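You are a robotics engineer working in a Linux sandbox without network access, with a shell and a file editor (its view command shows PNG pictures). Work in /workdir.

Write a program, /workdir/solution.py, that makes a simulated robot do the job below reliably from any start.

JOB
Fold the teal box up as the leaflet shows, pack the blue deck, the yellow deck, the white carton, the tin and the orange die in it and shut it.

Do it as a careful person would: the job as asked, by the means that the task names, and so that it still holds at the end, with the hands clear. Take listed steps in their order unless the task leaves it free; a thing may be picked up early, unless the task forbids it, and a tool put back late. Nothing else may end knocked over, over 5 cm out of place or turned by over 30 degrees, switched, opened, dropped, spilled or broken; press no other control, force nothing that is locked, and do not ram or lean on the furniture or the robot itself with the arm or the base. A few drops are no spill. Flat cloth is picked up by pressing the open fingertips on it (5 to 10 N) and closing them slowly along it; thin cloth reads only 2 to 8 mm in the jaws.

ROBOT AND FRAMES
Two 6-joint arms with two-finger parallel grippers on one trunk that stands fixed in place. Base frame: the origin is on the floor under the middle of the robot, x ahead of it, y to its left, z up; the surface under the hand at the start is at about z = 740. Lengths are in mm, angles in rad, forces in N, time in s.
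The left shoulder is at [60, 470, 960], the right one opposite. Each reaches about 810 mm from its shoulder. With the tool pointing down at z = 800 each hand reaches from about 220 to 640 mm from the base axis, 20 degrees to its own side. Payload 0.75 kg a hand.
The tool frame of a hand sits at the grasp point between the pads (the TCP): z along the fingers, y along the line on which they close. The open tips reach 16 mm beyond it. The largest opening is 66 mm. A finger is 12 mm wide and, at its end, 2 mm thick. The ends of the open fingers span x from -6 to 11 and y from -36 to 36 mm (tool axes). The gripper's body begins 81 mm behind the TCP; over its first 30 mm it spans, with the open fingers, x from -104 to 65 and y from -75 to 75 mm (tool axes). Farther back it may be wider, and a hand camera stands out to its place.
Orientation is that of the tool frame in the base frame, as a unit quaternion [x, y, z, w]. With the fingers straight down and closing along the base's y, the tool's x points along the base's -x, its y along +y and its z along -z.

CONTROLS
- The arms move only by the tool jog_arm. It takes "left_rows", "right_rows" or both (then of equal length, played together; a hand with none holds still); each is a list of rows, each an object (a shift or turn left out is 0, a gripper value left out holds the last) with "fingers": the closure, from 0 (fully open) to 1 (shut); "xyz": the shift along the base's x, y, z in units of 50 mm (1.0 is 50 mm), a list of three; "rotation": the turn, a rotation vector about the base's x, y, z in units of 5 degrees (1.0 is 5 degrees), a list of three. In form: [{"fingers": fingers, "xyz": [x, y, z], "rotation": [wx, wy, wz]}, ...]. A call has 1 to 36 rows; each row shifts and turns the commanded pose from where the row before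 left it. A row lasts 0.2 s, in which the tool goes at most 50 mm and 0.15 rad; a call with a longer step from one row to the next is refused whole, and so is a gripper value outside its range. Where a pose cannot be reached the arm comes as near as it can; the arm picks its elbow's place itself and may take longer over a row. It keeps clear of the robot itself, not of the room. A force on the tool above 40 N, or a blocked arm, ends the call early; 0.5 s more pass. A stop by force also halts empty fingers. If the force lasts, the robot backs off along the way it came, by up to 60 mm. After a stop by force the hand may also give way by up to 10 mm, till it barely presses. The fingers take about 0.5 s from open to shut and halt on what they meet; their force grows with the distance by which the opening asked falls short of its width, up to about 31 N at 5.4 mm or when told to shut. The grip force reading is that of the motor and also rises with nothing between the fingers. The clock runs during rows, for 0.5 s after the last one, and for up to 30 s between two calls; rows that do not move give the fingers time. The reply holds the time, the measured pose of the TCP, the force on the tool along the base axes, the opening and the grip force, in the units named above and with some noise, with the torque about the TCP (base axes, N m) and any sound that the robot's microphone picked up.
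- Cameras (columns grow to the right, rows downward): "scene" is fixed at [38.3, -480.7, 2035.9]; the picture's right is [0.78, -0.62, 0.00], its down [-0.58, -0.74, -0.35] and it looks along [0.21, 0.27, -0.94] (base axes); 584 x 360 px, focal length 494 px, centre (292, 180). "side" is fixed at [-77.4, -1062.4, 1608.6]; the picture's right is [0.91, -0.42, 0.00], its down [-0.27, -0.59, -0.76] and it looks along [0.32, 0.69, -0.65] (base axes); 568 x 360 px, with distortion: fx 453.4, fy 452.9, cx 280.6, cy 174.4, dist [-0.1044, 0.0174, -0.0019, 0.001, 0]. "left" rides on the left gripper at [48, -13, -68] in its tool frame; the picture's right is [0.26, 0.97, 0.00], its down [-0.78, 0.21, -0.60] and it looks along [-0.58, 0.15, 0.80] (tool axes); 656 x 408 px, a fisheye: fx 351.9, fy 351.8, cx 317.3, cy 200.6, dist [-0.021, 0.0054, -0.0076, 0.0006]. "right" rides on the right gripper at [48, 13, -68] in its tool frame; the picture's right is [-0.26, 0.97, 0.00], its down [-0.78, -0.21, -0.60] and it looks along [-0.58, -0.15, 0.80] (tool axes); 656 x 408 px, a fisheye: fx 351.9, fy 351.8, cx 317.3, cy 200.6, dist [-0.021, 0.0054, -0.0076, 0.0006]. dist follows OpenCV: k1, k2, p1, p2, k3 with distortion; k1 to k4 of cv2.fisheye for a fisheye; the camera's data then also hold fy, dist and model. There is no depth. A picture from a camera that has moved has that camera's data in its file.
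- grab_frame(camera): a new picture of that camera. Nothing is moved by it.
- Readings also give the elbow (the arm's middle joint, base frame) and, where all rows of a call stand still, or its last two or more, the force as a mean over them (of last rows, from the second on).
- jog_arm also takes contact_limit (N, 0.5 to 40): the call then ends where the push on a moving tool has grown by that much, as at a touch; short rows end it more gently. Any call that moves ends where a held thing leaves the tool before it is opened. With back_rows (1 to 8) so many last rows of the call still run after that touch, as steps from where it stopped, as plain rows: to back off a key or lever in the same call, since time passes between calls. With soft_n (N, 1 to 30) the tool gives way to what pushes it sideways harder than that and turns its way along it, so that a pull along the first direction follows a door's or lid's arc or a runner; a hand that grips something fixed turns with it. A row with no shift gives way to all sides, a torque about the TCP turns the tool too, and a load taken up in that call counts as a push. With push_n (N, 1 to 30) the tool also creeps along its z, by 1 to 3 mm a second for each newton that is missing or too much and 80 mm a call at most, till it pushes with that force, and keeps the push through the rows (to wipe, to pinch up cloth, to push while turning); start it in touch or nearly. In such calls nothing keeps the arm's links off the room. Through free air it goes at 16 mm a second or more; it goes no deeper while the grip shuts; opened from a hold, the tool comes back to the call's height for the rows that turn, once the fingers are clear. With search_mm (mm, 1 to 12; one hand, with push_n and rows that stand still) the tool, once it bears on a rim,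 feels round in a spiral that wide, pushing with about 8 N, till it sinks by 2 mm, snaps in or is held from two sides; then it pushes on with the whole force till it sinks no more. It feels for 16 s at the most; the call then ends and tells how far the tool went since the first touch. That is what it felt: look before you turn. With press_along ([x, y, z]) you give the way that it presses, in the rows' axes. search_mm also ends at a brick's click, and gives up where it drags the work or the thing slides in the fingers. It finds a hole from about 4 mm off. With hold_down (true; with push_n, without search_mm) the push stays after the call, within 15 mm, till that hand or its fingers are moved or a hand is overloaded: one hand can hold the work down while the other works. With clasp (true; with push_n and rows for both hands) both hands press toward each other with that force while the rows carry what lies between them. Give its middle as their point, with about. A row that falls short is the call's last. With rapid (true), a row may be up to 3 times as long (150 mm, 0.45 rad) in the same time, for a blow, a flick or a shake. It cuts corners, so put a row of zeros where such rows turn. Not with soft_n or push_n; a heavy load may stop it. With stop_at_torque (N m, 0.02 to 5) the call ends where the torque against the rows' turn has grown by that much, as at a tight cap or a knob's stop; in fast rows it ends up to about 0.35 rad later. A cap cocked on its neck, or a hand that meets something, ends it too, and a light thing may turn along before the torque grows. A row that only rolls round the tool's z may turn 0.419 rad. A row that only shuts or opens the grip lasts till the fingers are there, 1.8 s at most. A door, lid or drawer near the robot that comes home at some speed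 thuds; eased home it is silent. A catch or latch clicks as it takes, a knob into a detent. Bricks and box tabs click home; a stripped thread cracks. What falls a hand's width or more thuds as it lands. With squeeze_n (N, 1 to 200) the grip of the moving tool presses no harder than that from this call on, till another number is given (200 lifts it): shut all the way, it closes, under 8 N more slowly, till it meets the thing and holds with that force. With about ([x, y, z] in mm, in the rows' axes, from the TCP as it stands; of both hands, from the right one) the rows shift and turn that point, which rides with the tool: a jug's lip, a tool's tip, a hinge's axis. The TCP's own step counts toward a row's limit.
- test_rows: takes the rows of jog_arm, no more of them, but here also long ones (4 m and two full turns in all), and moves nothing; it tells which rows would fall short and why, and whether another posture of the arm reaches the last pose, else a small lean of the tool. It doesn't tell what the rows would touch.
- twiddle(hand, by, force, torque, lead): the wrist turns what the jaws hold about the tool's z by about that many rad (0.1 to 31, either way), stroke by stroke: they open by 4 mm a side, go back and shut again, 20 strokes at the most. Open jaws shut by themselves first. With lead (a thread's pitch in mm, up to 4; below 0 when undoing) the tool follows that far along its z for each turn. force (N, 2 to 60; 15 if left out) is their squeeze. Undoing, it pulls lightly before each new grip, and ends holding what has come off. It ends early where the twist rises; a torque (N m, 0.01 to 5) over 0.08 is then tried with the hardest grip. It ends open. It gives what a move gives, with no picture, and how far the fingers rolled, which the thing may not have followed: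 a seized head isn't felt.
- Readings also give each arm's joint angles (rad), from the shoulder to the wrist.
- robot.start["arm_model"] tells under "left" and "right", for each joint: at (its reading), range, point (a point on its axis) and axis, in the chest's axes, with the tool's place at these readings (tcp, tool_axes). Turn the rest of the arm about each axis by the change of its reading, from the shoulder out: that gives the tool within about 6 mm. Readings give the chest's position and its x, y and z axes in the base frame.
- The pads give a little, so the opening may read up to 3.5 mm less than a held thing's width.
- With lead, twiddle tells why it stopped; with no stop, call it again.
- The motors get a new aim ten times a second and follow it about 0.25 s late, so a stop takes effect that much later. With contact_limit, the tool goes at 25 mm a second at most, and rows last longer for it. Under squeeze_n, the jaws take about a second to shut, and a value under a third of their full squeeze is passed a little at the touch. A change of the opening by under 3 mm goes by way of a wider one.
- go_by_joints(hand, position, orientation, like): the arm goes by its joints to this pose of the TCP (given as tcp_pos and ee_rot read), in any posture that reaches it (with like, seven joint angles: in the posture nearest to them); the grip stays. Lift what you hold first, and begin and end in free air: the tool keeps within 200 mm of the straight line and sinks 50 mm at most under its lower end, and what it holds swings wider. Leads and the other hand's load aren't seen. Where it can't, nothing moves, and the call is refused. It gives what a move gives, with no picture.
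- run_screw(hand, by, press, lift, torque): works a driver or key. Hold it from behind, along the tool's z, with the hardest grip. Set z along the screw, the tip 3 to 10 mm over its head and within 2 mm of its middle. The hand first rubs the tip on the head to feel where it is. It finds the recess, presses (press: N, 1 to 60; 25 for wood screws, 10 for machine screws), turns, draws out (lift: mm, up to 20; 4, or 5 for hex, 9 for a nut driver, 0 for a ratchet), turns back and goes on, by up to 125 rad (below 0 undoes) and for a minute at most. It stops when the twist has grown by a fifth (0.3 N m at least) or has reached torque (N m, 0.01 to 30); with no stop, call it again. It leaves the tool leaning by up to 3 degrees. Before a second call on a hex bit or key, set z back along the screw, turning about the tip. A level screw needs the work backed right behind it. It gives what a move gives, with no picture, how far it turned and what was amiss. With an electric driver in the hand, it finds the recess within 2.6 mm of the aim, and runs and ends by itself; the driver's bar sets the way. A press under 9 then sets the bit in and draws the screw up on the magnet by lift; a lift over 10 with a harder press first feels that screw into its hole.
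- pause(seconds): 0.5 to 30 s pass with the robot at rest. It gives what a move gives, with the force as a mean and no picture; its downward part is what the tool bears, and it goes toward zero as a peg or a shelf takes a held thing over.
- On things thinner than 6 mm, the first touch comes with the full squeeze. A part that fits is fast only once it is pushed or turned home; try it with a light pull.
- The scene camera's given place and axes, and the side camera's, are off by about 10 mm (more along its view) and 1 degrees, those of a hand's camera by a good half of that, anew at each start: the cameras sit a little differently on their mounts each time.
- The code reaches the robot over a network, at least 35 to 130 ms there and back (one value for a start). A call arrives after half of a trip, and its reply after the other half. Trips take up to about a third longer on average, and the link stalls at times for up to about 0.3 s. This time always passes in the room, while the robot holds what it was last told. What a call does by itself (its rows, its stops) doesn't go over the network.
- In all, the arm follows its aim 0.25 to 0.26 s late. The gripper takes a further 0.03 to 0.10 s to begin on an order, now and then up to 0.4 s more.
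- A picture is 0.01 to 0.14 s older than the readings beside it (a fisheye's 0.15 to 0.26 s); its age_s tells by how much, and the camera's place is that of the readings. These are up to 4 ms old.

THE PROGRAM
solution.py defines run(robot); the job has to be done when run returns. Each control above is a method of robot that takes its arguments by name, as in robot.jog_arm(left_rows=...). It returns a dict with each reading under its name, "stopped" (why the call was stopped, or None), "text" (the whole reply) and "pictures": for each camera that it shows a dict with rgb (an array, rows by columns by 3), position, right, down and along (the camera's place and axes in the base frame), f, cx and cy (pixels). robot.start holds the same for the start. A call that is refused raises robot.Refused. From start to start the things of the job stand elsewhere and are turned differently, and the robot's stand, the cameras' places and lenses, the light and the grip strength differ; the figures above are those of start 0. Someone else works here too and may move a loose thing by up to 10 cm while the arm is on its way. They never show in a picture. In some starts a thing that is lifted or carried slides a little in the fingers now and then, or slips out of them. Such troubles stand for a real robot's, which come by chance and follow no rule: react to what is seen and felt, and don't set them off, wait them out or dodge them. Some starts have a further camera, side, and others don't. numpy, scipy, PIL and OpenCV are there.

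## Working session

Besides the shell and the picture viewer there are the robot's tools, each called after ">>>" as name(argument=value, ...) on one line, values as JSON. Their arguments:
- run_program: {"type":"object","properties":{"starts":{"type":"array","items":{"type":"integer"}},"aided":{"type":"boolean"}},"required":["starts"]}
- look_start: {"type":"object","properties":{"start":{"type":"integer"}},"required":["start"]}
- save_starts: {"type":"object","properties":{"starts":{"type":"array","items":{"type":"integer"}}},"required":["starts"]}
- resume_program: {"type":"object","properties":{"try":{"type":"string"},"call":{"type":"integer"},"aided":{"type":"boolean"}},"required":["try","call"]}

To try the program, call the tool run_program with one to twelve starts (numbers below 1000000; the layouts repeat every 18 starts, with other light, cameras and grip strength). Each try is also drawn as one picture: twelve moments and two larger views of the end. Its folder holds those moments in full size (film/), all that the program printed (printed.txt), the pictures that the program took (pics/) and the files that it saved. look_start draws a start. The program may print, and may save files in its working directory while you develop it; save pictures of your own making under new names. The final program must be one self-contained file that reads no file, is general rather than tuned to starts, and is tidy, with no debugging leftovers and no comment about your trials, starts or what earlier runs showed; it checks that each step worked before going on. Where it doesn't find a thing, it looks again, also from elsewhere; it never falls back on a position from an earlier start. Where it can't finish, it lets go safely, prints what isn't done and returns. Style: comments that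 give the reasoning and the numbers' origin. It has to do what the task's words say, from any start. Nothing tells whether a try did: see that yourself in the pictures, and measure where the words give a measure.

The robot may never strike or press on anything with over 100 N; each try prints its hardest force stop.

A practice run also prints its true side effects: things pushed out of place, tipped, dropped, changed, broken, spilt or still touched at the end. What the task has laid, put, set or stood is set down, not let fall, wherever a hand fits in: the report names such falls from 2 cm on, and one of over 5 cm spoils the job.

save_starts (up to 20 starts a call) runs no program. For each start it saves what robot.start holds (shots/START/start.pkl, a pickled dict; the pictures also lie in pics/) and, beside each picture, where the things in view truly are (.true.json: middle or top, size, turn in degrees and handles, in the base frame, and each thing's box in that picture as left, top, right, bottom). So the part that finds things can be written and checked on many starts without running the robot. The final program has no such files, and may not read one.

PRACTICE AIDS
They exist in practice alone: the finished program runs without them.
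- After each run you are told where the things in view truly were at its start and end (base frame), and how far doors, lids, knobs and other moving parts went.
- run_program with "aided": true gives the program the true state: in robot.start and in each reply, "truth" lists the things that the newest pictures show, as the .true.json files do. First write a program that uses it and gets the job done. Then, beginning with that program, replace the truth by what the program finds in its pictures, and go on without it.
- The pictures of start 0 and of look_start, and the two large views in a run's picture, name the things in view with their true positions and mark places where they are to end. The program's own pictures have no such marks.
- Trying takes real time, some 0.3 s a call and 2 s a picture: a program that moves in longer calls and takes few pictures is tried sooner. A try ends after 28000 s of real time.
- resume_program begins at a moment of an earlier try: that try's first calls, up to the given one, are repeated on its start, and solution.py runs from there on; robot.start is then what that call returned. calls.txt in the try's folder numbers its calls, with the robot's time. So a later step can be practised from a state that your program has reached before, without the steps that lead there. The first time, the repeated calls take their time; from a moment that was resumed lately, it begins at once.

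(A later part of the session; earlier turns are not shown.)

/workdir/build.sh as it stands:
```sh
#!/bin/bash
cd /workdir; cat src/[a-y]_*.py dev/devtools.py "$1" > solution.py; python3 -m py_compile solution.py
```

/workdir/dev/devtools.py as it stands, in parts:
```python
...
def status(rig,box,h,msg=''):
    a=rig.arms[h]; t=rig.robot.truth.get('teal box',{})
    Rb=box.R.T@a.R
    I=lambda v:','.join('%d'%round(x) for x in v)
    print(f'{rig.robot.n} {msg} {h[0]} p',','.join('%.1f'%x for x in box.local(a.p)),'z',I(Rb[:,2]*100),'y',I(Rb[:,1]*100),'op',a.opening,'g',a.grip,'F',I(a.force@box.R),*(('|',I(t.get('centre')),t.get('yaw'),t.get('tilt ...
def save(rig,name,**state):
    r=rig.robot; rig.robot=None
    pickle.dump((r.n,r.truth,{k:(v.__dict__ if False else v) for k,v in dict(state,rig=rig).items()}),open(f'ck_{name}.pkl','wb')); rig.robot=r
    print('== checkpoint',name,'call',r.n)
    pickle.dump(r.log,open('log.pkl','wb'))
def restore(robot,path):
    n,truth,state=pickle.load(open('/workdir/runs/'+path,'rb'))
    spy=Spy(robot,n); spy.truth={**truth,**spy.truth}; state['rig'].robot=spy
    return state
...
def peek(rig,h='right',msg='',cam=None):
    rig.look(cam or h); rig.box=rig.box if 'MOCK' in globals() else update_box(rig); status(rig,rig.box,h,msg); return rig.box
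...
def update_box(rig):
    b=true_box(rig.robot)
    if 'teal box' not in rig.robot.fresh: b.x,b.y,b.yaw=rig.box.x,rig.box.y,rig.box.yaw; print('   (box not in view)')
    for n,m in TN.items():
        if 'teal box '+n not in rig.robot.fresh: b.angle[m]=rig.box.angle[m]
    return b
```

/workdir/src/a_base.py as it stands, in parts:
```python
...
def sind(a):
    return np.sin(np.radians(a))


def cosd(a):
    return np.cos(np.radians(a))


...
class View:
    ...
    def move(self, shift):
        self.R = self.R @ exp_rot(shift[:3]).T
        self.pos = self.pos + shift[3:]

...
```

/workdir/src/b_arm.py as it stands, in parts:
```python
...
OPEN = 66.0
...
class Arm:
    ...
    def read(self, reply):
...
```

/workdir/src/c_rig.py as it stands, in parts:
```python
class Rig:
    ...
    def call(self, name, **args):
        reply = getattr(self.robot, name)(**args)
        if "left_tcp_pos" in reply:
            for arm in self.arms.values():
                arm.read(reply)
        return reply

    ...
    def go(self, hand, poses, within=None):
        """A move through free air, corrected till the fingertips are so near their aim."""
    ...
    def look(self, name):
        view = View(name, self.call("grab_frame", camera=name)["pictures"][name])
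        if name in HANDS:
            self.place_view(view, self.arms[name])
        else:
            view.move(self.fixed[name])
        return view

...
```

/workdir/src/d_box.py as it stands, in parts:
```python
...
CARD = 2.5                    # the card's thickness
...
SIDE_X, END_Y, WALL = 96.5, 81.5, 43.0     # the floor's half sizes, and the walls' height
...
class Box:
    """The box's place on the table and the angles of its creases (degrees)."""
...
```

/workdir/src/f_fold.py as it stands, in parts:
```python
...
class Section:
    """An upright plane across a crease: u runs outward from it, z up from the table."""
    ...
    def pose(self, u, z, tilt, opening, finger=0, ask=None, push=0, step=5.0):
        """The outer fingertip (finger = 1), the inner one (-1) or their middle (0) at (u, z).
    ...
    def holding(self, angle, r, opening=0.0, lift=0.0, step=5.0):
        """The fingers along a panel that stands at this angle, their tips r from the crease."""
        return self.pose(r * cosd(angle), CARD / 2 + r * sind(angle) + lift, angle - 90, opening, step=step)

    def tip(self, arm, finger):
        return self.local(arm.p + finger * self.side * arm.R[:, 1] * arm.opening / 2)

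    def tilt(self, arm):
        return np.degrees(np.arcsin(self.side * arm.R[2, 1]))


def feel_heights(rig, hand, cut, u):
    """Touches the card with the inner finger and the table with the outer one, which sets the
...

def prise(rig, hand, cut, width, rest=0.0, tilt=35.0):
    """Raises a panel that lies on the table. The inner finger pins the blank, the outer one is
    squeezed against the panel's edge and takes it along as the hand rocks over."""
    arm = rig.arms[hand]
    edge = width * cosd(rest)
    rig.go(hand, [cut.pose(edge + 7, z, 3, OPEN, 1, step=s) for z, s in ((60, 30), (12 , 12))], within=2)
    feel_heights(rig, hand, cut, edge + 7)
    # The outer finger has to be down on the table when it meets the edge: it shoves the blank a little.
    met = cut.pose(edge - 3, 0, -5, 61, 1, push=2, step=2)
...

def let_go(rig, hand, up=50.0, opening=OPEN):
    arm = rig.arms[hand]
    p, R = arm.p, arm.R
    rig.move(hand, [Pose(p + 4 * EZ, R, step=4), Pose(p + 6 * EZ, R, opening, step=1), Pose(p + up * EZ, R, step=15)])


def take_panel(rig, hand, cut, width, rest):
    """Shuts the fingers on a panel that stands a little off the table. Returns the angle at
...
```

```bash
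cd /workdir && cat dev/mock.py dev/show.py && cat > exp/e7.py <<'EOF'

def side_wall(rig,s):
    h='right'; a=rig.arms[h]; box=rig.box
    for i in range(4):
        cut=Section(box,s*SIDE_X,0,(s,0),(0,-1))
        ok=prise(rig,h,cut,WALL,max(0,box.angle[f'side{s}']))
        let_go(rig,h); box.angle[f'side{s}']=25; box=peek(rig,h,f'prised {ok}')
        if box.angle[f'side{s}']>15: break
    cut=Section(box,s*SIDE_X,-30*(s>0),(s,0),(0,-1),25*(s>0))
    ang,r=take_panel(rig,h,cut,WALL,box.angle[f'side{s}']); peek(rig,h,f'taken {ang:.0f} {r:.1f}')
    rig.move(h,[cut.holding(t,r,lift=2) for t in np.linspace(ang,92,4)[1:]]); peek(rig,h,'up')
    return r
def run(robot):
    S=restore(robot,'018_start2/ck_cal.pkl'); rig=S['rig']; h='right'; a=rig.arms[h]; box=rig.box
    r=side_wall(rig,-1)
    to=Box(385,-195,0); cut=Section(to,-SIDE_X,0,(-1,0),(0,-1))
    rig.go(h,[cut.holding(92,r,lift=3,step=8)]); to.angle=rig.box.angle; rig.box=to; peek(rig,h,'moved')
    save(rig,'moved',r=r)
    def C(): return Section(rig.box,-SIDE_X,0,(-1,0),(0,-1))
    def arc(cut,a0,a1,r): return [cut.holding(t,r,lift=1) for t in np.linspace(a0,a1,int(abs(a1-a0)/12)+2)[1:]]
    cut=C(); now=92
    for th,wait in ((115,0),(115,30),(140,0)):
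        rig.move(h,arc(cut,now,th,r))
        if wait: rig.call('pause',seconds=wait)
        peek(rig,h,f'over {th} {wait}')
        rig.move(h,arc(cut,th,80,r)); rig.move(h,[cut.holding(80,r,56,lift=1)],rest=3); peek(rig,h,'free')
        rig.call('pause',seconds=20); peek(rig,h,'later')
        cut=C(); rig.move(h,[cut.holding(80,r,20,lift=2),cut.holding(80,r,0,lift=2)],rest=3); now=80
    rig.move(h,arc(cut,now,140,r)); peek(rig,h,'140')
    r=24
    def on(th,tilt,op): return cut.pose(r*cosd(th)+1.25*sind(th),1.25+r*sind(th)-1.25*cosd(th),tilt,op,1,step=4)
    rig.move(h,[on(140,45,3),on(142,30,15),on(145,15,45),on(148,0,60)]); peek(rig,h,'tip')
    rig.move(h,[on(160,0,60)]); peek(rig,h,'tip')
    rig.move(h,[on(176,-3,60)]); peek(rig,h,'tip')
    rig.move(h,[on(150,0,60),cut.pose(0,50,0,66,1),cut.pose(25,70,0,66,1)]); peek(rig,h,'free')
    rig.call('pause',seconds=20); peek(rig,h,'later')
EOF
./build.sh exp/e7.py
```

```text
# dry run: perfect arms, stale pictures.  mock.py START
import sys,os,pickle,runpy,numpy as np,io,contextlib
from scipy.spatial.transform import Rotation as Rot
os.makedirs('/tmp/mock',exist_ok=True); os.chdir('/tmp/mock')
G=runpy.run_path('/workdir/solution.py'); G=G['run'].__globals__
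st=pickle.load(open(f'/workdir/shots/{sys.argv[1]}/start.pkl','rb'))
import json
th={}
for c in ['scene','side','left','right']:
    for t in json.load(open(f'/workdir/shots/{sys.argv[1]}/pics/000_{c}.true.json'))['things']: th[t['name']]=t
st['truth']=list(th.values())
class Rb:
    start=st
    class Refused(Exception): pass
    def __getattr__(s,n):
        def f(**k):
            for h in('left','right'):
                rows=k.get(h+'_rows',[]); assert len(rows)<=36
                for r in rows: assert np.linalg.norm(r['xyz'])<1 and np.linalg.norm(r['rotation'])*5<8.59,r
            return dict(stopped=None,text='',pictures={k['camera']:st['pictures'][k['camera']]} if 'camera' in k else {})
        return f
play=G['Rig'].play
def play2(self,plans,**o):
    r=play(self,plans,**o)
    for h in plans:
        a=self.arms[h]; a.q=a.order+a.droop(a.q)-a.bias-a.slack-a.give(a.q,a.push); a.opening=a.opening_asked; a.grip=10
    return r
G['Rig'].play=play2
G['MOCK']=True
if 'correct' in G: G['correct']=lambda *a,**k:None
if 'calibrate_joints' in G: G['calibrate_joints']=lambda *a,**k:None
b=io.StringIO()
try:
    with contextlib.redirect_stdout(b): G['run'](Rb())
    print('mock ok')
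finally:
    if len(sys.argv)>2: print(b.getvalue())
import sys,glob,cv2,numpy as np,os
# show.py run [n1 n2 ...|-k for last k] 
run=sorted(glob.glob('/workdir/runs/'+sys.argv[1]+'*'))[-1] if sys.argv[1]!='L' else sorted(glob.glob('/workdir/runs/*'))[-1]
fs=sorted(glob.glob(run+'/pics/*.png'),key=lambda f:int(os.path.basename(f).split('_')[0])); fs=[f for f in fs if '/000_' not in f]
a=sys.argv[2:]; cols=3
if a and a[0].startswith('c'): cols=int(a[0][1:]); a=a[1:]
if not a: print([os.path.basename(f)[:-4] for f in fs]); sys.exit()
if a[0].startswith('-'): fs=fs[int(a[0]):]
else: fs=[fs[int(i)] for i in a]
ims=[]
for f in fs:
    im=cv2.imread(f)
    if 'left' in f or 'right' in f: im=cv2.rotate(im,cv2.ROTATE_180)
    im=(255*(im/255.)**0.75).astype(np.uint8)
    im=cv2.resize(im,(656,408),interpolation=cv2.INTER_CUBIC); cv2.putText(im,os.path.basename(f)[:-4],(4,18),0,.6,(0,255,255),2); ims.append(im)
cols=min(cols,len(ims))
while len(ims)%cols: ims.append(ims[0]*0)
g=np.vstack([np.hstack(ims[i:i+cols]) for i in range(0,len(ims),cols)])
if g.shape[1]>1600: g=cv2.resize(g,None,fx=1600/g.shape[1],fy=1600/g.shape[1],interpolation=cv2.INTER_AREA)
cv2.imwrite('/tmp/a.png',g)
```

>>> resume_program(try="018_start2", call=15, aided=true)

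```text
start 2: the program ran to its end; ended at 233 s after 66 calls; force stops 0; side effects: none; picture: runs/020_start2/film.png
truly, at the start (base frame, mm): teal box middle [419.0, -180.0, 741.0], turned 177.0 degrees; blue deck middle [484.0, 151.0, 758.0], turned -87.0 degrees; teal box inside top [418.0, -182.0, 743.0], turned 177.0 degrees; yellow deck middle [483.0, 55.0, 758.0], turned -94.0 degrees; white carton middle [383.0, 56.0, 762.0], turned -85.0 degrees; tin middle [384.0, 152.0, 761.0], turned -90.0 degrees; orange die middle [293.0, 104.0, 761.0], turned -76.0 degrees; red parts board middle [388.0, 104.0, 744.0], turned -90.0 degrees; teal box right side middle [301.0, -174.0, 741.0], turned to 0.0 degrees (shut 90.0, open 0.0); teal box inner wall middle [427.0, -28.0, 741.0], turned to 0.0 degrees (shut 90.0, open 0.0); teal box right front ear middle [306.0, -69.0, 741.0], turned to -0.0 degrees (shut 90.0, open 0.0); teal box wall top middle [425.0, -52.0, 741.0], turned to -0.0 degrees (shut 90.0, open 0.0); teal box front wall middle [424.0, -77.0, 741.0], turned to -0.0 degrees (shut 90.0, open 0.0); teal box right back ear middle [295.0, -276.0, 741.0], turned to 0.0 degrees (shut 90.0, open 0.0); teal box back wall middle [413.0, -283.0, 741.0], turned to -0.0 degrees (shut 90.0, open 0.0); teal box left side middle [537.0, -187.0, 741.0], turned to 0.0 degrees (shut 90.0, open 0.0)
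truly, at the end (base frame, mm): teal box middle [427.0, -174.0, 742.0], turned 178.0 degrees; blue deck middle [484.0, 153.0, 758.0], turned -87.0 degrees; teal box inside top [427.0, -176.0, 743.0], turned 178.0 degrees; yellow deck middle [484.0, 57.0, 758.0], turned -94.0 degrees; white carton middle [384.0, 57.0, 762.0], turned -85.0 degrees; tin middle [384.0, 153.0, 761.0], turned -90.0 degrees; orange die middle [294.0, 105.0, 761.0], turned -76.0 degrees; teal box right side middle [326.0, -171.0, 763.0], turned to 75.9 degrees (shut 90.0, open 0.0); teal box right back ear middle [322.0, -274.0, 762.0], turned to -1.2 degrees (shut 90.0, open 0.0); teal box right front ear middle [328.0, -66.0, 762.0], turned to -1.1 degrees (shut 90.0, open 0.0); teal box back wall middle [425.0, -277.0, 742.0], turned to -0.0 degrees (shut 90.0, open 0.0); teal box front wall middle [430.0, -71.0, 742.0], turned to 0.1 degrees (shut 90.0, open 0.0); teal box wall top middle [431.0, -46.0, 742.0], turned to 0.0 degrees (shut 90.0, open 0.0); teal box right lid wing middle [314.0, -375.0, 742.0], turned to 0.0 degrees (shut 90.0, open 0.0); teal box inner wall middle [431.0, -21.0, 742.0], turned to 0.1 degrees (shut 90.0, open 0.0); teal box lid middle [422.0, -375.0, 741.0], turned to 0.0 degrees (shut 90.0, open 0.0)
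truly, parts that move: teal box right side turns from 90 (shut) to 0 (open) degrees: 0 at the start, 0 to 137 on the way, 75.9 at the end; teal box inner wall turns from 90 (shut) to 0 (open) degrees: 0 at the start, 0 to 0.1 on the way, 0.1 at the end; teal box right front ear turns from 90 (shut) to 0 (open) degrees: -0 at the start, -2.1 to -0 on the way, -1.1 at the end; teal box wall top turns from 90 (shut) to 0 (open) degrees: -0 at the start, -0 to -0 on the way, 0 at the end; teal box front wall turns from 90 (shut) to 0 (open) degrees: -0 at the start, -1.4 to 0.1 on the way, 0.1 at the end; teal box right back ear turns from 90 (shut) to 0 (open) degrees: 0 at the start, -2.3 to 0.1 on the way, -1.2 at the end; teal box back wall turns from 90 (shut) to 0 (open) degrees: -0 at the start, -0 to 1 on the way, -0 at the end; teal box left side turns from 90 (shut) to 0 (open) degrees: 0 at the start, 0 to 0.7 on the way, 0.7 at the end
1,1
31 squeezed r p -106.0,-1.3,1.4 z 2,-1,-100 y -100,0,-2 op 55.2 g 7.4 F -4,-4,18
32 angle 25 span 54.5 r p -105.8,-0.5,6.9 z -16,0,-99 y -99,0,16 op 53.2 g 7.7 F -4,-5,15
33 angle 59 span 50.3 r p -98.7,0.2,18.0 z -58,0,-82 y -82,-1,58 op 47.2 g 1.4 F -5,-5,11
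35 prised False r p -107.6,-0.2,70.8 z -57,0,-82 y -82,-3,57 op 65.6 g 0.1 F 0,1,-2 | 435,-183,741 176.0 0 {side-1=28}
40 taken 61 23.3 r p -110.0,-2.6,25.8 z 49,0,-87 y -87,0,-49 op 2.2 g 25.1 F 0,0,-2 | 440,-180,742 176.0 0 {side-1=58}
42 up r p -97.6,-1.7,31.2 z -2,3,-100 y -100,0,2 op 2.0 g 24.9 F -2,-2,2 | 442,-177,743 177.0 1 {side-1=89}
44 moved r p -96.7,-2.5,30.6 z -1,2,-100 y -100,1,1 op 2.0 g 25.0 F 3,2,0 | 390,-187,742 -179.0 0 {side-1=89}
== checkpoint moved call 44
46 over 115 0 r p -85.3,-1.2,28.1 z -42,3,-91 y -91,0,42 op 2.1 g 25.0 F -1,-3,6 | 390,-183,741 -178.0 0 {side-1=114}
49 free r p -101.9,-6.5,23.6 z 17,-1,-99 y -99,1,-17 op 55.7 g 0.2 F 0,1,1 | 390,-182,741 -178.0 0 {side-1=58}
51 later r p -102.8,-9.1,21.9 z 17,-2,-99 y -99,1,-17 op 55.7 g 0.1 F 0,0,1 | 390,-182,741 -178.0 0 {side-1=58}
55 over 115 30 r p -84.5,-3.9,28.3 z -43,3,-90 y -90,0,43 op 2.1 g 25.3 F -1,-2,6 | 392,-174,741 -178.0 0 {side-1=114}
58 free r p -103.7,-8.7,21.8 z 17,-1,-99 y -99,1,-17 op 55.6 g 0.0 F 0,0,1 | 392,-174,741 -178.0 0 {side-1=68}
60 later r p -104.1,-10.6,20.2 z 17,-2,-99 y -99,1,-17 op 55.6 g 0.0 F 0,0,0 | 392,-174,741 -178.0 0 {side-1=68}
63 over 140 0 r p -76.9,-0.7,21.4 z -77,1,-64 y -64,-3,77 op 2.0 g 24.6 F -4,-4,2 | 395,-174,742 -178.0 0 {side-1=137, front ear-1=-2, back ear-1=-2}
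66 free r p -103.9,-3.2,22.1 z 17,-1,-99 y -99,-1,-17 op 56.3 g 0.1 F 1,1,1 | 394,-174,741 -178.0 0 {side-1=74}
68 later r p -105.1,-4.0,20.5 z 17,-1,-99 y -99,-2,-17 op 56.3 g 0.1 F 0,-1,0 | 394,-174,741 -178.0 0 {side-1=74}
71 140 r p -80.8,-3.6,21.2 z -76,1,-65 y -65,-4,76 op 2.1 g 25.2 F -5,-3,1 | 400,-171,744 -179.0 1 {side-1=137, front ear-1=-2, back ear-1=-2}
73 tip r p -79.2,-2.2,13.8 z 0,0,-100 y -100,-6,0 op 60.8 g 0.1 F 3,3,-1 | 425,-174,742 179.0 0 {side-1=76}
75 tip r p -75.6,-2.3,11.2 z 0,1,-100 y -100,-5,0 op 60.6 g 0.2 F -3,-1,2 | 426,-174,742 179.0 0 {side-1=76}
77 tip r p -76.6,-6.8,3.6 z 4,0,-100 y -100,-6,-4 op 60.4 g 0.2 F 2,1,-1 | 427,-174,742 178.0 0 {side-1=76}
79 free r p -122.8,-5.6,68.3 z -1,0,-100 y -100,-6,1 op 64.3 g 0.2 F 3,2,-2 | 427,-174,742 178.0 0 {side-1=76}
81 later r p -124.5,-6.2,69.5 z -1,0,-100 y -100,-6,1 op 64.3 g 0.0 F 1,1,-2 | 427,-174,742 178.0 0 {side-1=76}
```

```bash
cd /workdir && cat > exp/e8.py <<'EOF'

def run(robot):
    S=restore(robot,'020_start2/ck_moved.pkl'); rig,r=S['rig'],S['r']; h='right'; a=rig.arms[h]
    peek(rig,h,'resumed')
    if abs(rig.box.angle['side-1']-89)>6: return
    def C(): return Section(rig.box,-SIDE_X,0,(-1,0),(0,-1))
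    def arc(cut,a0,a1,r): return [cut.holding(t,r,lift=1) for t in np.linspace(a0,a1,int(abs(a1-a0)/12)+2)[1:]]
    def ang(): rig.look(h); rig.box=update_box(rig); return rig.box.angle['side-1']
    cut=C(); now=92
    for th,wait,n in ((92,0,1),(92,0,4),(92,10,1),(92,30,1),(92,90,1),(140,0,1),(140,10,1),(140,30,1),(140,90,1)):
        t0=rig.robot.last['time']
        for i in range(n):
            if i: rig.move(h,arc(cut,th,55,r)); now=55
            rig.move(h,arc(cut,now,th,r))
        for i in range(int(np.ceil(wait/30))): rig.call('pause',seconds=min(wait,30))
        held=ang(); now=65 if th<100 else 85
        rig.move(h,arc(cut,th,now,r)); rig.move(h,[cut.holding(now,r,50,lift=1)],rest=3); free=ang()
        print(th,wait,n,'held',held,'free',free,'dt',round(rig.robot.last['time']-t0,1),round(rig.box.x),round(rig.box.y))
        cut=C(); rig.go(h,[cut.holding(now,r,50,lift=2)],within=1.5); rig.move(h,[cut.holding(now,r,20,lift=2),cut.holding(now,r,0,lift=2)],rest=3)
    rig.move(h,[cut.holding(now,r,50,lift=1)],rest=3)
    for i in range(3): rig.call('pause',seconds=30); print(ang())
EOF
./build.sh exp/e8.py
```

```text
(no output)
```

>>> resume_program(try="020_start2", call=44, aided=true)

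```text
start 2: the program ran to its end; ended at 78 s after 1 calls; force stops 0; side effects: none; picture: runs/021_start2/film.png
truly, at the start (base frame, mm): teal box middle [419.0, -180.0, 741.0], turned 177.0 degrees; blue deck middle [484.0, 151.0, 758.0], turned -87.0 degrees; teal box inside top [418.0, -182.0, 743.0], turned 177.0 degrees; yellow deck middle [483.0, 55.0, 758.0], turned -94.0 degrees; white carton middle [383.0, 56.0, 762.0], turned -85.0 degrees; tin middle [384.0, 152.0, 761.0], turned -90.0 degrees; orange die middle [293.0, 104.0, 761.0], turned -76.0 degrees; red parts board middle [388.0, 104.0, 744.0], turned -90.0 degrees; teal box right side middle [301.0, -174.0, 741.0], turned to 0.0 degrees (shut 90.0, open 0.0); teal box inner wall middle [427.0, -28.0, 741.0], turned to 0.0 degrees (shut 90.0, open 0.0); teal box right front ear middle [306.0, -69.0, 741.0], turned to -0.0 degrees (shut 90.0, open 0.0); teal box wall top middle [425.0, -52.0, 741.0], turned to -0.0 degrees (shut 90.0, open 0.0); teal box front wall middle [424.0, -77.0, 741.0], turned to -0.0 degrees (shut 90.0, open 0.0); teal box right back ear middle [295.0, -276.0, 741.0], turned to 0.0 degrees (shut 90.0, open 0.0); teal box back wall middle [413.0, -283.0, 741.0], turned to -0.0 degrees (shut 90.0, open 0.0); teal box left side middle [537.0, -187.0, 741.0], turned to 0.0 degrees (shut 90.0, open 0.0)
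truly, at the end (base frame, mm): teal box middle [450.0, -185.0, 741.0], turned 173.0 degrees; blue deck middle [484.0, 151.0, 758.0], turned -87.0 degrees; teal box inside top [449.0, -187.0, 743.0], turned 173.0 degrees; yellow deck middle [483.0, 55.0, 758.0], turned -94.0 degrees; white carton middle [383.0, 56.0, 762.0], turned -85.0 degrees; tin middle [384.0, 152.0, 761.0], turned -90.0 degrees; orange die middle [293.0, 104.0, 761.0], turned -76.0 degrees; teal box right side middle [332.0, -171.0, 744.0], turned to 5.8 degrees (shut 90.0, open 0.0); teal box right back ear middle [321.0, -273.0, 744.0], turned to 0.1 degrees (shut 90.0, open 0.0); teal box right front ear middle [345.0, -67.0, 744.0], turned to 0.1 degrees (shut 90.0, open 0.0); teal box back wall middle [438.0, -288.0, 741.0], turned to -0.0 degrees (shut 90.0, open 0.0); teal box right lid wing middle [318.0, -375.0, 742.0], turned to 0.2 degrees (shut 90.0, open 0.0); teal box front wall middle [462.0, -83.0, 742.0], turned to 0.1 degrees (shut 90.0, open 0.0); teal box wall top middle [464.0, -58.0, 742.0], turned to -0.0 degrees (shut 90.0, open 0.0); teal box inner wall middle [467.0, -34.0, 742.0], turned to -0.0 degrees (shut 90.0, open 0.0); teal box lid middle [426.0, -385.0, 741.0], turned to 0.0 degrees (shut 90.0, open 0.0)
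truly, parts that move: teal box right side turns from 90 (shut) to 0 (open) degrees: 0 at the start, 0 to 14.9 on the way, 5.8 at the end; teal box inner wall turns from 90 (shut) to 0 (open) degrees: 0 at the start, 0 to 0 on the way, -0 at the end; teal box right front ear turns from 90 (shut) to 0 (open) degrees: -0 at the start, -0 to 0.1 on the way, 0.1 at the end; teal box wall top turns from 90 (shut) to 0 (open) degrees: -0 at the start, -0 to -0 on the way, -0 at the end; teal box front wall turns from 90 (shut) to 0 (open) degrees: -0 at the start, -0 to 0.2 on the way, 0.1 at the end; teal box right back ear turns from 90 (shut) to 0 (open) degrees: 0 at the start, 0 to 0.1 on the way, 0.1 at the end; teal box back wall turns from 90 (shut) to 0 (open) degrees: -0 at the start, -0 to 0.2 on the way, -0 at the end; teal box left side turns from 90 (shut) to 0 (open) degrees: 0 at the start, 0 to 0 on the way, 0 at the end
45 resumed r p -154.7,-25.2,30.6 z -2,2,-100 y -99,-13,1 op 2.0 g 25.0 F 2,2,0 | 450,-185,741 173.0 0 {side-1=6}
```

```bash
cd /workdir; cat runs/021_start2/calls.txt | head -50 | cut -c1-150 | awk 'NR%4==0'; cat runs/020_start2/calls.txt | head -50 | cut -c1-150| awk 'NR%4==0'
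```

```text
4 9.3 s grab_frame
8 17.0 s jog_arm
12 22.3 s jog_arm
16 27.0 s jog_arm
20 31.7 s jog_arm
24 42.4 s jog_arm
28 48.8 s jog_arm
32 56.0 s jog_arm
36 67.4 s jog_arm
40 73.1 s grab_frame
44 77.6 s grab_frame
4 9.3 s grab_frame
8 17.0 s jog_arm
12 22.3 s jog_arm
16 27.0 s jog_arm
20 31.8 s jog_arm
24 42.2 s jog_arm
28 48.7 s jog_arm
32 56.9 s jog_arm
36 67.9 s jog_arm
40 73.5 s grab_frame
44 78.0 s grab_frame
48 84.0 s jog_arm
```

```bash
cd /workdir && python3 - <<'EOF'
s=open('src/f_fold.py').read()
i=s.index('def prise('); j=s.index('def let_go(')
new='''class Lever:
    """One hand folding a panel: the inner fingertip pins the blank a little inside the crease,
    and the outer finger works on the panel. All forces stay between the two fingers."""

    def __init__(self, rig, hand, cut, width):
        self.rig, self.hand, self.arm, self.cut, self.width = rig, hand, rig.arms[hand], cut, width
        self.pin = self.behind = self.last = None

    def pose(self, tilt, span, squeeze=0.0, push=15, step=1.5):
        # Tilted, the finger stands on the far corner of its 2 mm end.
        return self.cut.pose(self.pin - 2 * (1 - cosd(tilt)), CARD + 2 * sind(max(tilt, 0)), tilt, span, -1,
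                             ask=span - squeeze, push=push, step=step)

    def move(self, poses, rest=0):
        self.rig.move(self.hand, poses, begin=self.last, rest=rest)
        self.last = poses[-1]

    def span(self, tilt, angle):
        return self.behind * cosd(tilt) + self.width * cosd(angle - tilt)

    def seat(self):
        rig, hand, cut, arm = self.rig, self.hand, self.cut, self.arm
        span = min(self.width + 22, 63)
        rig.go(hand, [cut.pose(self.width + 7, z, 3, OPEN, 1, step=s) for z, s in ((60, 30), (12, 12))], within=2)
        feel_heights(rig, hand, cut, self.width + 7)
        # The outer finger has to be down on the table when it meets the edge: it shoves the blank a little.
        self.move([cut.pose(self.width - 3, 0, -5, span + 1, 1, push=2, step=2)], rest=1)
        edge = cut.tip(arm, 1)[0]
        self.move([cut.pose(edge - 1, 0, -4, span + 1, 1, push=15),
                   cut.pose(edge - 1, 0.5, -1.5, span - 3, 1, ask=span - 8, push=15, step=0.5)], rest=1)
        self.pin, self.behind = cut.tip(arm, -1)[0], arm.opening - self.width
        status(rig,rig.box,hand,'seated behind %.1f'%self.behind)
        return arm.grip > 4

    def rock(self, rest, tilt):
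        """Rocks the hand over with the panel's edge squeezed: the edge sticks to the finger."""
        depth, error = self.width * sind(rest), 0.0
        for part in ((0.1, 0.25), (0.45, 0.65), (0.85, 1.0)):
            poses = []
            for t in np.array(part) * tilt:
                angle = t + np.degrees(np.arcsin(min((self.behind * sind(t) + depth) / self.width, 0.95)))
                poses.append(self.pose(t, self.span(t, angle) + error, 6))
            self.move(poses)
            error = self.arm.opening - self.span(t, angle)
            status(self.rig,self.rig.box,self.hand,'angle %.0f error %.1f'%(angle,error))

    def slope(self, tilt):
        """The angle between the panel and the closing line, from the opening."""
        return np.degrees(np.arccos(np.clip((self.arm.opening - self.behind * cosd(tilt)) / self.width, 0, 1)))

    def bite(self, tilt):
        """Lets the panel spring back, and takes its edge again, farther up the finger."""
        self.move([self.pose(tilt, 65, step=4), self.pose(1, 65, step=4)])
        for _ in range(6):
            self.move([self.pose(1, self.arm.opening - 2, 4)], rest=1)
            if self.arm.grip > 4:
                break
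        status(self.rig,self.rig.box,self.hand,'bite %.0f'%self.slope(1))
        return self.slope(1)

    def close(self, tilt, to=None):
        to = to or 0.62 * self.behind * cosd(tilt)
        self.move([self.pose(tilt, s, 1, push=20) for s in np.linspace(self.arm.opening, to, 10)[1:]], rest=2)
        status(self.rig,self.rig.box,self.hand,'closed')

    def release(self, tilt):
        self.move([self.pose(tilt, s) for s in np.linspace(self.arm.opening, 50, 6)[1:]] + [self.pose(5, 55, step=5)])


'''
open('src/f_fold.py','w').write(s[:i]+new+s[j:])
EOF
cat > exp/e8.py <<'EOF'

def run(robot):
    S=restore(robot,'018_start2/ck_cal.pkl'); rig=S['rig']; h='right'; a=rig.arms[h]
    def ang(n): rig.look(h); rig.box=update_box(rig); return rig.box.angle[n]
    for s,T,waits in ((-1,42,(0,0,10,30,90)),(1,0,(0,0,10,30,90))):
        peek(rig,h); n=f'side{s}'
        L=Lever(rig,h,Section(rig.box,s*SIDE_X,0,(s,0),(0,-1)),WALL); L.seat(); rest=0
        for i in range(3):
            L.rock(rest,40); print('  true',ang(n))
            if L.slope(40)>50: break
            rest=L.bite(40); print('  true',ang(n))
            if s==1 and rest>25: L.rock(rest,20); break
        if s==1: L.close(20,25); L.move([L.pose(0,20)])
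        for w in waits:
            L.close(T,None if T else L.behind)
            for i in range(int(np.ceil(w/30))): rig.call('pause',seconds=min(w,30))
            held=ang(n); L.release(T); print(w,'held',held,'free',ang(n),round(rig.box.x),round(rig.box.y))
            if w!=waits[-1]: L.move([L.pose(T,40,step=4)])
        let_go(rig,h); peek(rig,h,'free')
EOF
./build.sh exp/e8.py; python3 dev/mock.py 2 2>&1 | tail -3
```

```text
mock ok
```

>>> resume_program(try="018_start2", call=15, aided=true)

```text
start 2: the program ran to its end; ended at 441 s after 87 calls; force stops 0; side effects: none; picture: runs/022_start2/film.png
truly, at the start (base frame, mm): teal box middle [419.0, -180.0, 741.0], turned 177.0 degrees; blue deck middle [484.0, 151.0, 758.0], turned -87.0 degrees; teal box inside top [418.0, -182.0, 743.0], turned 177.0 degrees; yellow deck middle [483.0, 55.0, 758.0], turned -94.0 degrees; white carton middle [383.0, 56.0, 762.0], turned -85.0 degrees; tin middle [384.0, 152.0, 761.0], turned -90.0 degrees; orange die middle [293.0, 104.0, 761.0], turned -76.0 degrees; red parts board middle [388.0, 104.0, 744.0], turned -90.0 degrees; teal box right side middle [301.0, -174.0, 741.0], turned to 0.0 degrees (shut 90.0, open 0.0); teal box inner wall middle [427.0, -28.0, 741.0], turned to 0.0 degrees (shut 90.0, open 0.0); teal box right front ear middle [306.0, -69.0, 741.0], turned to -0.0 degrees (shut 90.0, open 0.0); teal box wall top middle [425.0, -52.0, 741.0], turned to -0.0 degrees (shut 90.0, open 0.0); teal box front wall middle [424.0, -77.0, 741.0], turned to -0.0 degrees (shut 90.0, open 0.0); teal box right back ear middle [295.0, -276.0, 741.0], turned to 0.0 degrees (shut 90.0, open 0.0); teal box back wall middle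 [413.0, -283.0, 741.0], turned to -0.0 degrees (shut 90.0, open 0.0); teal box left side middle [537.0, -187.0, 741.0], turned to 0.0 degrees (shut 90.0, open 0.0)
truly, at the end (base frame, mm): teal box middle [544.0, -166.0, 742.0], turned 179.0 degrees; blue deck middle [484.0, 157.0, 758.0], turned -86.0 degrees; teal box inside top [544.0, -168.0, 743.0], turned 179.0 degrees; yellow deck middle [485.0, 62.0, 758.0], turned -93.0 degrees; white carton middle [385.0, 61.0, 762.0], turned -84.0 degrees; tin middle [384.0, 156.0, 761.0], turned -89.0 degrees; orange die middle [295.0, 107.0, 761.0], turned -75.0 degrees; teal box right side middle [426.0, -165.0, 742.0], turned to 0.6 degrees (shut 90.0, open 0.0); teal box front wall middle [545.0, -63.0, 742.0], turned to 1.0 degrees (shut 90.0, open 0.0); teal box back wall middle [543.0, -270.0, 742.0], turned to -0.0 degrees (shut 90.0, open 0.0); teal box wall top middle [545.0, -38.0, 742.0], turned to 1.2 degrees (shut 90.0, open 0.0); teal box left side middle [662.0, -168.0, 742.0], turned to 1.0 degrees (shut 90.0, open 0.0); teal box right back ear middle [425.0, -268.0, 742.0], turned to 0.3 degrees (shut 90.0, open 0.0); teal box right front ear middle [427.0, -60.0, 742.0], turned to 0.3 degrees (shut 90.0, open 0.0); teal box inner wall middle [545.0, -14.0, 744.0], turned to 1.1 degrees (shut 90.0, open 0.0); teal box left back ear middle [661.0, -270.0, 742.0], turned to 0.5 degrees (shut 90.0, open 0.0)
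truly, parts that move: teal box right side turns from 90 (shut) to 0 (open) degrees: 0 at the start, 0 to 0.7 on the way, 0.6 at the end; teal box inner wall turns from 90 (shut) to 0 (open) degrees: 0 at the start, 0 to 1.1 on the way, 1.1 at the end; teal box right front ear turns from 90 (shut) to 0 (open) degrees: -0 at the start, -0 to 0.3 on the way, 0.3 at the end; teal box wall top turns from 90 (shut) to 0 (open) degrees: -0 at the start, -0 to 1.2 on the way, 1.2 at the end; teal box front wall turns from 90 (shut) to 0 (open) degrees: -0 at the start, -0 to 1.1 on the way, 1 at the end; teal box right back ear turns from 90 (shut) to 0 (open) degrees: 0 at the start, 0 to 0.4 on the way, 0.3 at the end; teal box back wall turns from 90 (shut) to 0 (open) degrees: -0 at the start, -0 to 0.1 on the way, -0 at the end; teal box left side turns from 90 (shut) to 0 (open) degrees: 0 at the start, 0 to 1 on the way, 1 at the end
16  r p -1.5,-119.6,149.0 z 0,10,-100 y -100,0,0 op 66.1 g 0.1 F 3,2,-1 | 419,-180,741 177.0 0 {}
   touch [-0.2 -0.2  0.4] 0.2
23 seated behind 12.1 r p -112.9,0.6,1.9 z 3,-1,-100 y -100,0,-3 op 55.1 g 0.2 F -3,-3,17
24 angle 13 error -6.2 r p -111.1,0.5,7.1 z -17,1,-99 y -99,0,17 op 48.7 g 0.1 F -2,-1,10
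25 angle 33 error -12.4 r p -107.1,0.3,12.8 z -44,0,-90 y -90,-1,44 op 41.1 g 0.1 F -4,-3,9
26 angle 50 error -19.1 r p -101.8,0.2,14.7 z -64,0,-77 y -77,-1,64 op 32.5 g 0.1 F -6,-4,10
  true 0.7
28 closed r p -87.4,-0.6,4.9 z -67,-1,-74 y -74,-1,67 op 2.1 g 0.1 F -7,-4,16
0 held 0.7 free 0.7 418 -179
33 closed r p -90.3,-0.7,6.4 z -67,-1,-74 y -74,-1,67 op 7.1 g 0.0 F -8,-5,16
0 held 0.7 free 0.7 420 -179
38 closed r p -92.0,-0.2,6.7 z -68,0,-73 y -73,-1,68 op 7.0 g 0.0 F -8,-5,20
10 held 0.7 free 0.7 420 -178
44 closed r p -89.0,-0.3,4.7 z -67,1,-74 y -74,0,67 op 1.0 g 0.0 F -8,-4,18
30 held 0.7 free 0.7 421 -177
50 closed r p -91.5,-0.2,6.3 z -68,1,-73 y -73,0,68 op 6.5 g 0.1 F -8,-4,20
90 held 0.6 free 0.6 425 -175
58 free r p -114.1,4.3,56.9 z -7,1,-100 y -100,3,7 op 65.7 g 0.1 F 0,-1,-2 | 425,-176,741 179.0 0 {}
59  r p -114.1,4.3,56.9 z -7,1,-100 y -100,3,7 op 65.7 g 0.1 F 0,-1,-2 | 425,-176,741 179.0 0 {}
   touch [ 0.7  0.3 -0.2] 0.5
65 seated behind 14.7 r p 110.3,-0.8,1.5 z -3,0,-100 y -100,-1,3 op 57.7 g 7.4 F 4,2,12
66 angle 13 error -4.8 r p 108.4,-0.4,7.1 z 17,0,-99 y -99,0,-17 op 52.6 g 0.1 F 2,0,12
67 angle 35 error -10.9 r p 104.0,0.0,13.4 z 44,-1,-90 y -90,1,-44 op 44.8 g 0.1 F 0,2,14
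68 angle 53 error -17.9 r p 99.0,0.3,16.4 z 66,-2,-75 y -75,1,-66 op 35.3 g 0.1 F 1,2,9
  true 0.1
70 closed r p 93.2,0.9,7.2 z 35,-1,-94 y -94,0,-35 op 22.6 g 0.0 F 4,1,14
72 closed r p 91.8,-0.3,2.6 z 1,1,-100 y -100,0,-1 op 15.1 g 4.2 F 7,3,13
0 held 0.1 free 0.0 450 -172
77 closed r p 69.0,-1.8,2.5 z 1,1,-100 y -100,0,-1 op 14.1 g 2.3 F 9,5,13
0 held 0.2 free 0.4 473 -170
82 closed r p 45.4,-3.5,2.6 z 1,1,-100 y -100,1,-1 op 15.2 g 3.6 F 8,5,13
10 held 0.5 free 0.5 497 -169
88 closed r p 21.3,-4.9,2.9 z 1,1,-100 y -100,1,-1 op 14.6 g 3.8 F 9,5,13
30 held 0.5 free 0.6 522 -168
94 closed r p -2.0,-5.5,2.8 z 1,2,-100 y -100,0,-1 op 15.6 g 4.2 F 9,4,12
90 held 0.6 free 1.0 545 -166
102 free r p -15.0,-0.9,48.9 z 6,0,-100 y -100,-2,-6 op 65.8 g 0.1 F 1,1,-2 | 544,-166,742 179.0 0 {}
```

```bash
cd /workdir; head -30 runs/022_start2/printed.txt | cut -c1-130
```

```text
16  r p -1.5,-119.6,149.0 z 0,10,-100 y -100,0,0 op 66.1 g 0.1 F 3,2,-1 | 419,-180,741 177.0 0 {}
   touch [-0.2 -0.2  0.4] 0.2
23 seated behind 12.1 r p -112.9,0.6,1.9 z 3,-1,-100 y -100,0,-3 op 55.1 g 0.2 F -3,-3,17
24 angle 13 error -6.2 r p -111.1,0.5,7.1 z -17,1,-99 y -99,0,17 op 48.7 g 0.1 F -2,-1,10
25 angle 33 error -12.4 r p -107.1,0.3,12.8 z -44,0,-90 y -90,-1,44 op 41.1 g 0.1 F -4,-3,9
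26 angle 50 error -19.1 r p -101.8,0.2,14.7 z -64,0,-77 y -77,-1,64 op 32.5 g 0.1 F -6,-4,10
  true 0.7
28 closed r p -87.4,-0.6,4.9 z -67,-1,-74 y -74,-1,67 op 2.1 g 0.1 F -7,-4,16
0 held 0.7 free 0.7 418 -179
33 closed r p -90.3,-0.7,6.4 z -67,-1,-74 y -74,-1,67 op 7.1 g 0.0 F -8,-5,16
0 held 0.7 free 0.7 420 -179
38 closed r p -92.0,-0.2,6.7 z -68,0,-73 y -73,-1,68 op 7.0 g 0.0 F -8,-5,20
10 held 0.7 free 0.7 420 -178
44 closed r p -89.0,-0.3,4.7 z -67,1,-74 y -74,0,67 op 1.0 g 0.0 F -8,-4,18
30 held 0.7 free 0.7 421 -177
50 closed r p -91.5,-0.2,6.3 z -68,1,-73 y -73,0,68 op 6.5 g 0.1 F -8,-4,20
90 held 0.6 free 0.6 425 -175
58 free r p -114.1,4.3,56.9 z -7,1,-100 y -100,3,7 op 65.7 g 0.1 F 0,-1,-2 | 425,-176,741 179.0 0 {}
59  r p -114.1,4.3,56.9 z -7,1,-100 y -100,3,7 op 65.7 g 0.1 F 0,-1,-2 | 425,-176,741 179.0 0 {}
   touch [ 0.7  0.3 -0.2] 0.5
65 seated behind 14.7 r p 110.3,-0.8,1.5 z -3,0,-100 y -100,-1,3 op 57.7 g 7.4 F 4,2,12
66 angle 13 error -4.8 r p 108.4,-0.4,7.1 z 17,0,-99 y -99,0,-17 op 52.6 g 0.1 F 2,0,12
67 angle 35 error -10.9 r p 104.0,0.0,13.4 z 44,-1,-90 y -90,1,-44 op 44.8 g 0.1 F 0,2,14
68 angle 53 error -17.9 r p 99.0,0.3,16.4 z 66,-2,-75 y -75,1,-66 op 35.3 g 0.1 F 1,2,9
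  true 0.1
70 closed r p 93.2,0.9,7.2 z 35,-1,-94 y -94,0,-35 op 22.6 g 0.0 F 4,1,14
72 closed r p 91.8,-0.3,2.6 z 1,1,-100 y -100,0,-1 op 15.1 g 4.2 F 7,3,13
0 held 0.1 free 0.0 450 -172
77 closed r p 69.0,-1.8,2.5 z 1,1,-100 y -100,0,-1 op 14.1 g 2.3 F 9,5,13
0 held 0.2 free 0.4 473 -170
```

```bash
cd /workdir && cat > exp/e9.py <<'EOF'

def run(robot):
    S=restore(robot,'018_start2/ck_cal.pkl'); rig=S['rig']; h='right'; a=rig.arms[h]
    def ang(n): rig.look(h); rig.box=update_box(rig); return rig.box.angle[n]
    n='side-1'
    for trial,(cap,shut) in enumerate(((200,0),(200,0),(5,0),(5,1),(8,1),(3,1))):
        ang(n); cut=Section(rig.box,-SIDE_X,0,(-1,0),(0,-1)); x0=rig.box.x
        rig.go(h,[cut.pose(WALL+6,10,-5,64,1,step=12)],within=1.5)
        last=cut.pose(WALL-6,0,-5,64,1,push=2,step=2)
        rig.move(h,[cut.pose(WALL+6,0,-5,64,1,push=2,step=3),last],squeeze_n=200)
        edge=cut.tip(a,1); out=[f'{trial} cap {cap} met {edge.round(1)}']; edge=edge[0]
        for t in (-3.6,-3,-2.4,-1.8,-1.2):
            P=[cut.pose(edge-1,0,-4.5,a.opening,1,push=16),cut.pose(edge-1,0,-4.5,64,1,push=16,step=2),cut.pose(edge-1,0,t,64,1,push=16,step=.5)]
            P+=[P[-1],cut.pose(edge-1,0,t,60,1,ask=57,push=16,step=.7)]
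            rig.move(h,P,begin=last,rest=2,squeeze_n=cap); last=P[-1]
            out.append(f'[{cut.tilt(a):.1f} z{cut.tip(a,1)[1]:.1f} op{a.opening} g{a.grip} F{a.force[2]:.0f}]')
            if a.grip>min(5,cap*.7): break
        pin,span=cut.tip(a,-1)[0],a.opening
        if shut: a.opening_asked=0
        for t in (2,5,8):
            P=[cut.pose(pin,CARD,t,span,-1,ask=0 if shut else a.opening_asked,push=16,step=1)]
            rig.move(h,P,begin=last); last=P[-1]
            out.append(f'({cut.tilt(a):.1f} op{a.opening} g{a.grip}'+(f' true {ang(n)})' if t>2 else ')'))
        if not shut:
            for d in (1,2):
                last=cut.pose(pin,CARD,t,span,-1,ask=a.opening_asked-.7*d,push=16,step=1)
                rig.move(h,[last]*d,begin=last,rest=2); out.append(f'small op{a.opening} g{a.grip}')
            out.append(str(ang(n)))
        a.opening_asked=66
        rig.move(h,[cut.pose(pin,CARD+12,0,66,-1,step=4)],squeeze_n=200)
        print(*out,'moved',round(rig.box.x-x0))
EOF
./build.sh exp/e9.py; python3 dev/mock.py 2 2>&1 | tail -3
```

```text
mock ok
```

>>> resume_program(try="018_start2", call=15, aided=true)

```text
start 2: the program ran to its end; ended at 170 s after 86 calls; force stops 0; side effects: none; picture: runs/023_start2/film.png
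truly, at the start (base frame, mm): teal box middle [419.0, -180.0, 741.0], turned 177.0 degrees; blue deck middle [484.0, 151.0, 758.0], turned -87.0 degrees; teal box inside top [418.0, -182.0, 743.0], turned 177.0 degrees; yellow deck middle [483.0, 55.0, 758.0], turned -94.0 degrees; white carton middle [383.0, 56.0, 762.0], turned -85.0 degrees; tin middle [384.0, 152.0, 761.0], turned -90.0 degrees; orange die middle [293.0, 104.0, 761.0], turned -76.0 degrees; red parts board middle [388.0, 104.0, 744.0], turned -90.0 degrees; teal box right side middle [301.0, -174.0, 741.0], turned to 0.0 degrees (shut 90.0, open 0.0); teal box inner wall middle [427.0, -28.0, 741.0], turned to 0.0 degrees (shut 90.0, open 0.0); teal box right front ear middle [306.0, -69.0, 741.0], turned to -0.0 degrees (shut 90.0, open 0.0); teal box wall top middle [425.0, -52.0, 741.0], turned to -0.0 degrees (shut 90.0, open 0.0); teal box front wall middle [424.0, -77.0, 741.0], turned to -0.0 degrees (shut 90.0, open 0.0); teal box right back ear middle [295.0, -276.0, 741.0], turned to 0.0 degrees (shut 90.0, open 0.0); teal box back wall middle [413.0, -283.0, 741.0], turned to -0.0 degrees (shut 90.0, open 0.0); teal box left side middle [537.0, -187.0, 741.0], turned to 0.0 degrees (shut 90.0, open 0.0)
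truly, at the end (base frame, mm): teal box middle [436.0, -183.0, 741.0], turned 176.0 degrees; blue deck middle [484.0, 151.0, 758.0], turned -87.0 degrees; teal box inside top [436.0, -185.0, 743.0], turned 176.0 degrees; yellow deck middle [483.0, 55.0, 758.0], turned -94.0 degrees; white carton middle [383.0, 56.0, 762.0], turned -85.0 degrees; tin middle [384.0, 152.0, 761.0], turned -90.0 degrees; orange die middle [293.0, 104.0, 761.0], turned -76.0 degrees; teal box right side middle [318.0, -174.0, 744.0], turned to 7.7 degrees (shut 90.0, open 0.0); teal box right back ear middle [311.0, -277.0, 744.0], turned to 0.0 degrees (shut 90.0, open 0.0); teal box right front ear middle [326.0, -69.0, 744.0], turned to -0.0 degrees (shut 90.0, open 0.0); teal box front wall middle [443.0, -80.0, 742.0], turned to 0.2 degrees (shut 90.0, open 0.0); teal box back wall middle [428.0, -286.0, 741.0], turned to -0.0 degrees (shut 90.0, open 0.0); teal box wall top middle [445.0, -55.0, 742.0], turned to -0.0 degrees (shut 90.0, open 0.0); teal box inner wall middle [447.0, -31.0, 742.0], turned to -0.0 degrees (shut 90.0, open 0.0); teal box right lid wing middle [312.0, -378.0, 742.0], turned to 0.0 degrees (shut 90.0, open 0.0); teal box lid middle [421.0, -384.0, 741.0], turned to -0.0 degrees (shut 90.0, open 0.0)
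truly, parts that move: teal box right side turns from 90 (shut) to 0 (open) degrees: 0 at the start, 0 to 23 on the way, 7.7 at the end; teal box inner wall turns from 90 (shut) to 0 (open) degrees: 0 at the start, 0 to 0 on the way, -0 at the end; teal box right front ear turns from 90 (shut) to 0 (open) degrees: -0 at the start, -0 to -0 on the way, -0 at the end; teal box wall top turns from 90 (shut) to 0 (open) degrees: -0 at the start, -0 to -0 on the way, -0 at the end; teal box front wall turns from 90 (shut) to 0 (open) degrees: -0 at the start, -0 to 0.2 on the way, 0.2 at the end; teal box right back ear turns from 90 (shut) to 0 (open) degrees: 0 at the start, 0 to 0.1 on the way, 0 at the end; teal box back wall turns from 90 (shut) to 0 (open) degrees: -0 at the start, -0 to 0.1 on the way, -0 at the end; teal box left side turns from 90 (shut) to 0 (open) degrees: 0 at the start, 0 to 0 on the way, 0 at the end
0 cap 200 met [38.5 -0.5] [-3.3 z-0.5 op57.1 g0.1 F14] [-2.9 z-0.5 op58.3 g3.5 F11] [-2.7 z-0.5 op60.1 g9.3 F10] (1.9 op60.1 g8.8) (5.0 op59.8 g7.9 true 11.1) (8.0 op59.6 g7.2 true 15.3) small op59.6 g7.3 small op59.1 g12.1 15.3 moved 4
1 cap 200 met [49.1 -0.5] [-3.3 z-0.8 op57.0 g0.4 F18] [-2.9 z-0.4 op58.0 g2.1 F11] [-2.7 z-0.4 op60.6 g8.6 F12] (2.0 op60.3 g7.7) (5.0 op60.2 g6.9 true 13.1) (8.2 op59.7 g6.0 true 17.5) small op59.6 g6.2 small op59.4 g12.2 17.9 moved -3
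2 cap 5 met [37.1  0. ] [-3.3 z-0.7 op57.3 g0.0 F11] [-2.9 z-0.5 op59.2 g3.0 F10] [-2.6 z-0.4 op62.4 g5.7 F8] (2.3 op62.3 g4.5) (5.1 op61.4 g3.5 true 15.9) (8.2 op61.3 g5.2 true 20.2) small op61.3 g4.4 small op61.2 g4.4 20.2 moved 6
3 cap 5 met [42.3 -0.5] [-3.3 z-0.6 op57.7 g0.1 F13] [-2.9 z-0.5 op59.1 g0.2 F8] [-2.6 z-0.7 op63.8 g5.0 F11] (2.0 op63.7 g3.6) (5.3 op63.0 g4.5 true 18.8) (8.1 op62.5 g3.5 true 22.9) moved 0
4 cap 8 met [36.5 -0.5] [-3.0 z-0.7 op58.1 g2.8 F12] [-2.8 z-0.4 op59.7 g5.7 F11] (2.4 op59.0 g7.4) (5.6 op58.7 g6.2 true 18.7) (8.6 op58.3 g6.3 true 23.0) moved 7
5 cap 3 met [45.2 -0.6] [-3.2 z-0.6 op56.1 g0.0 F13] [-2.9 z-0.6 op58.3 g4.2 F8] (2.3 op57.7 g3.3) (5.3 op57.6 g2.6 true 18.6) (8.2 op57.6 g2.1 true 21.5) moved -2
```

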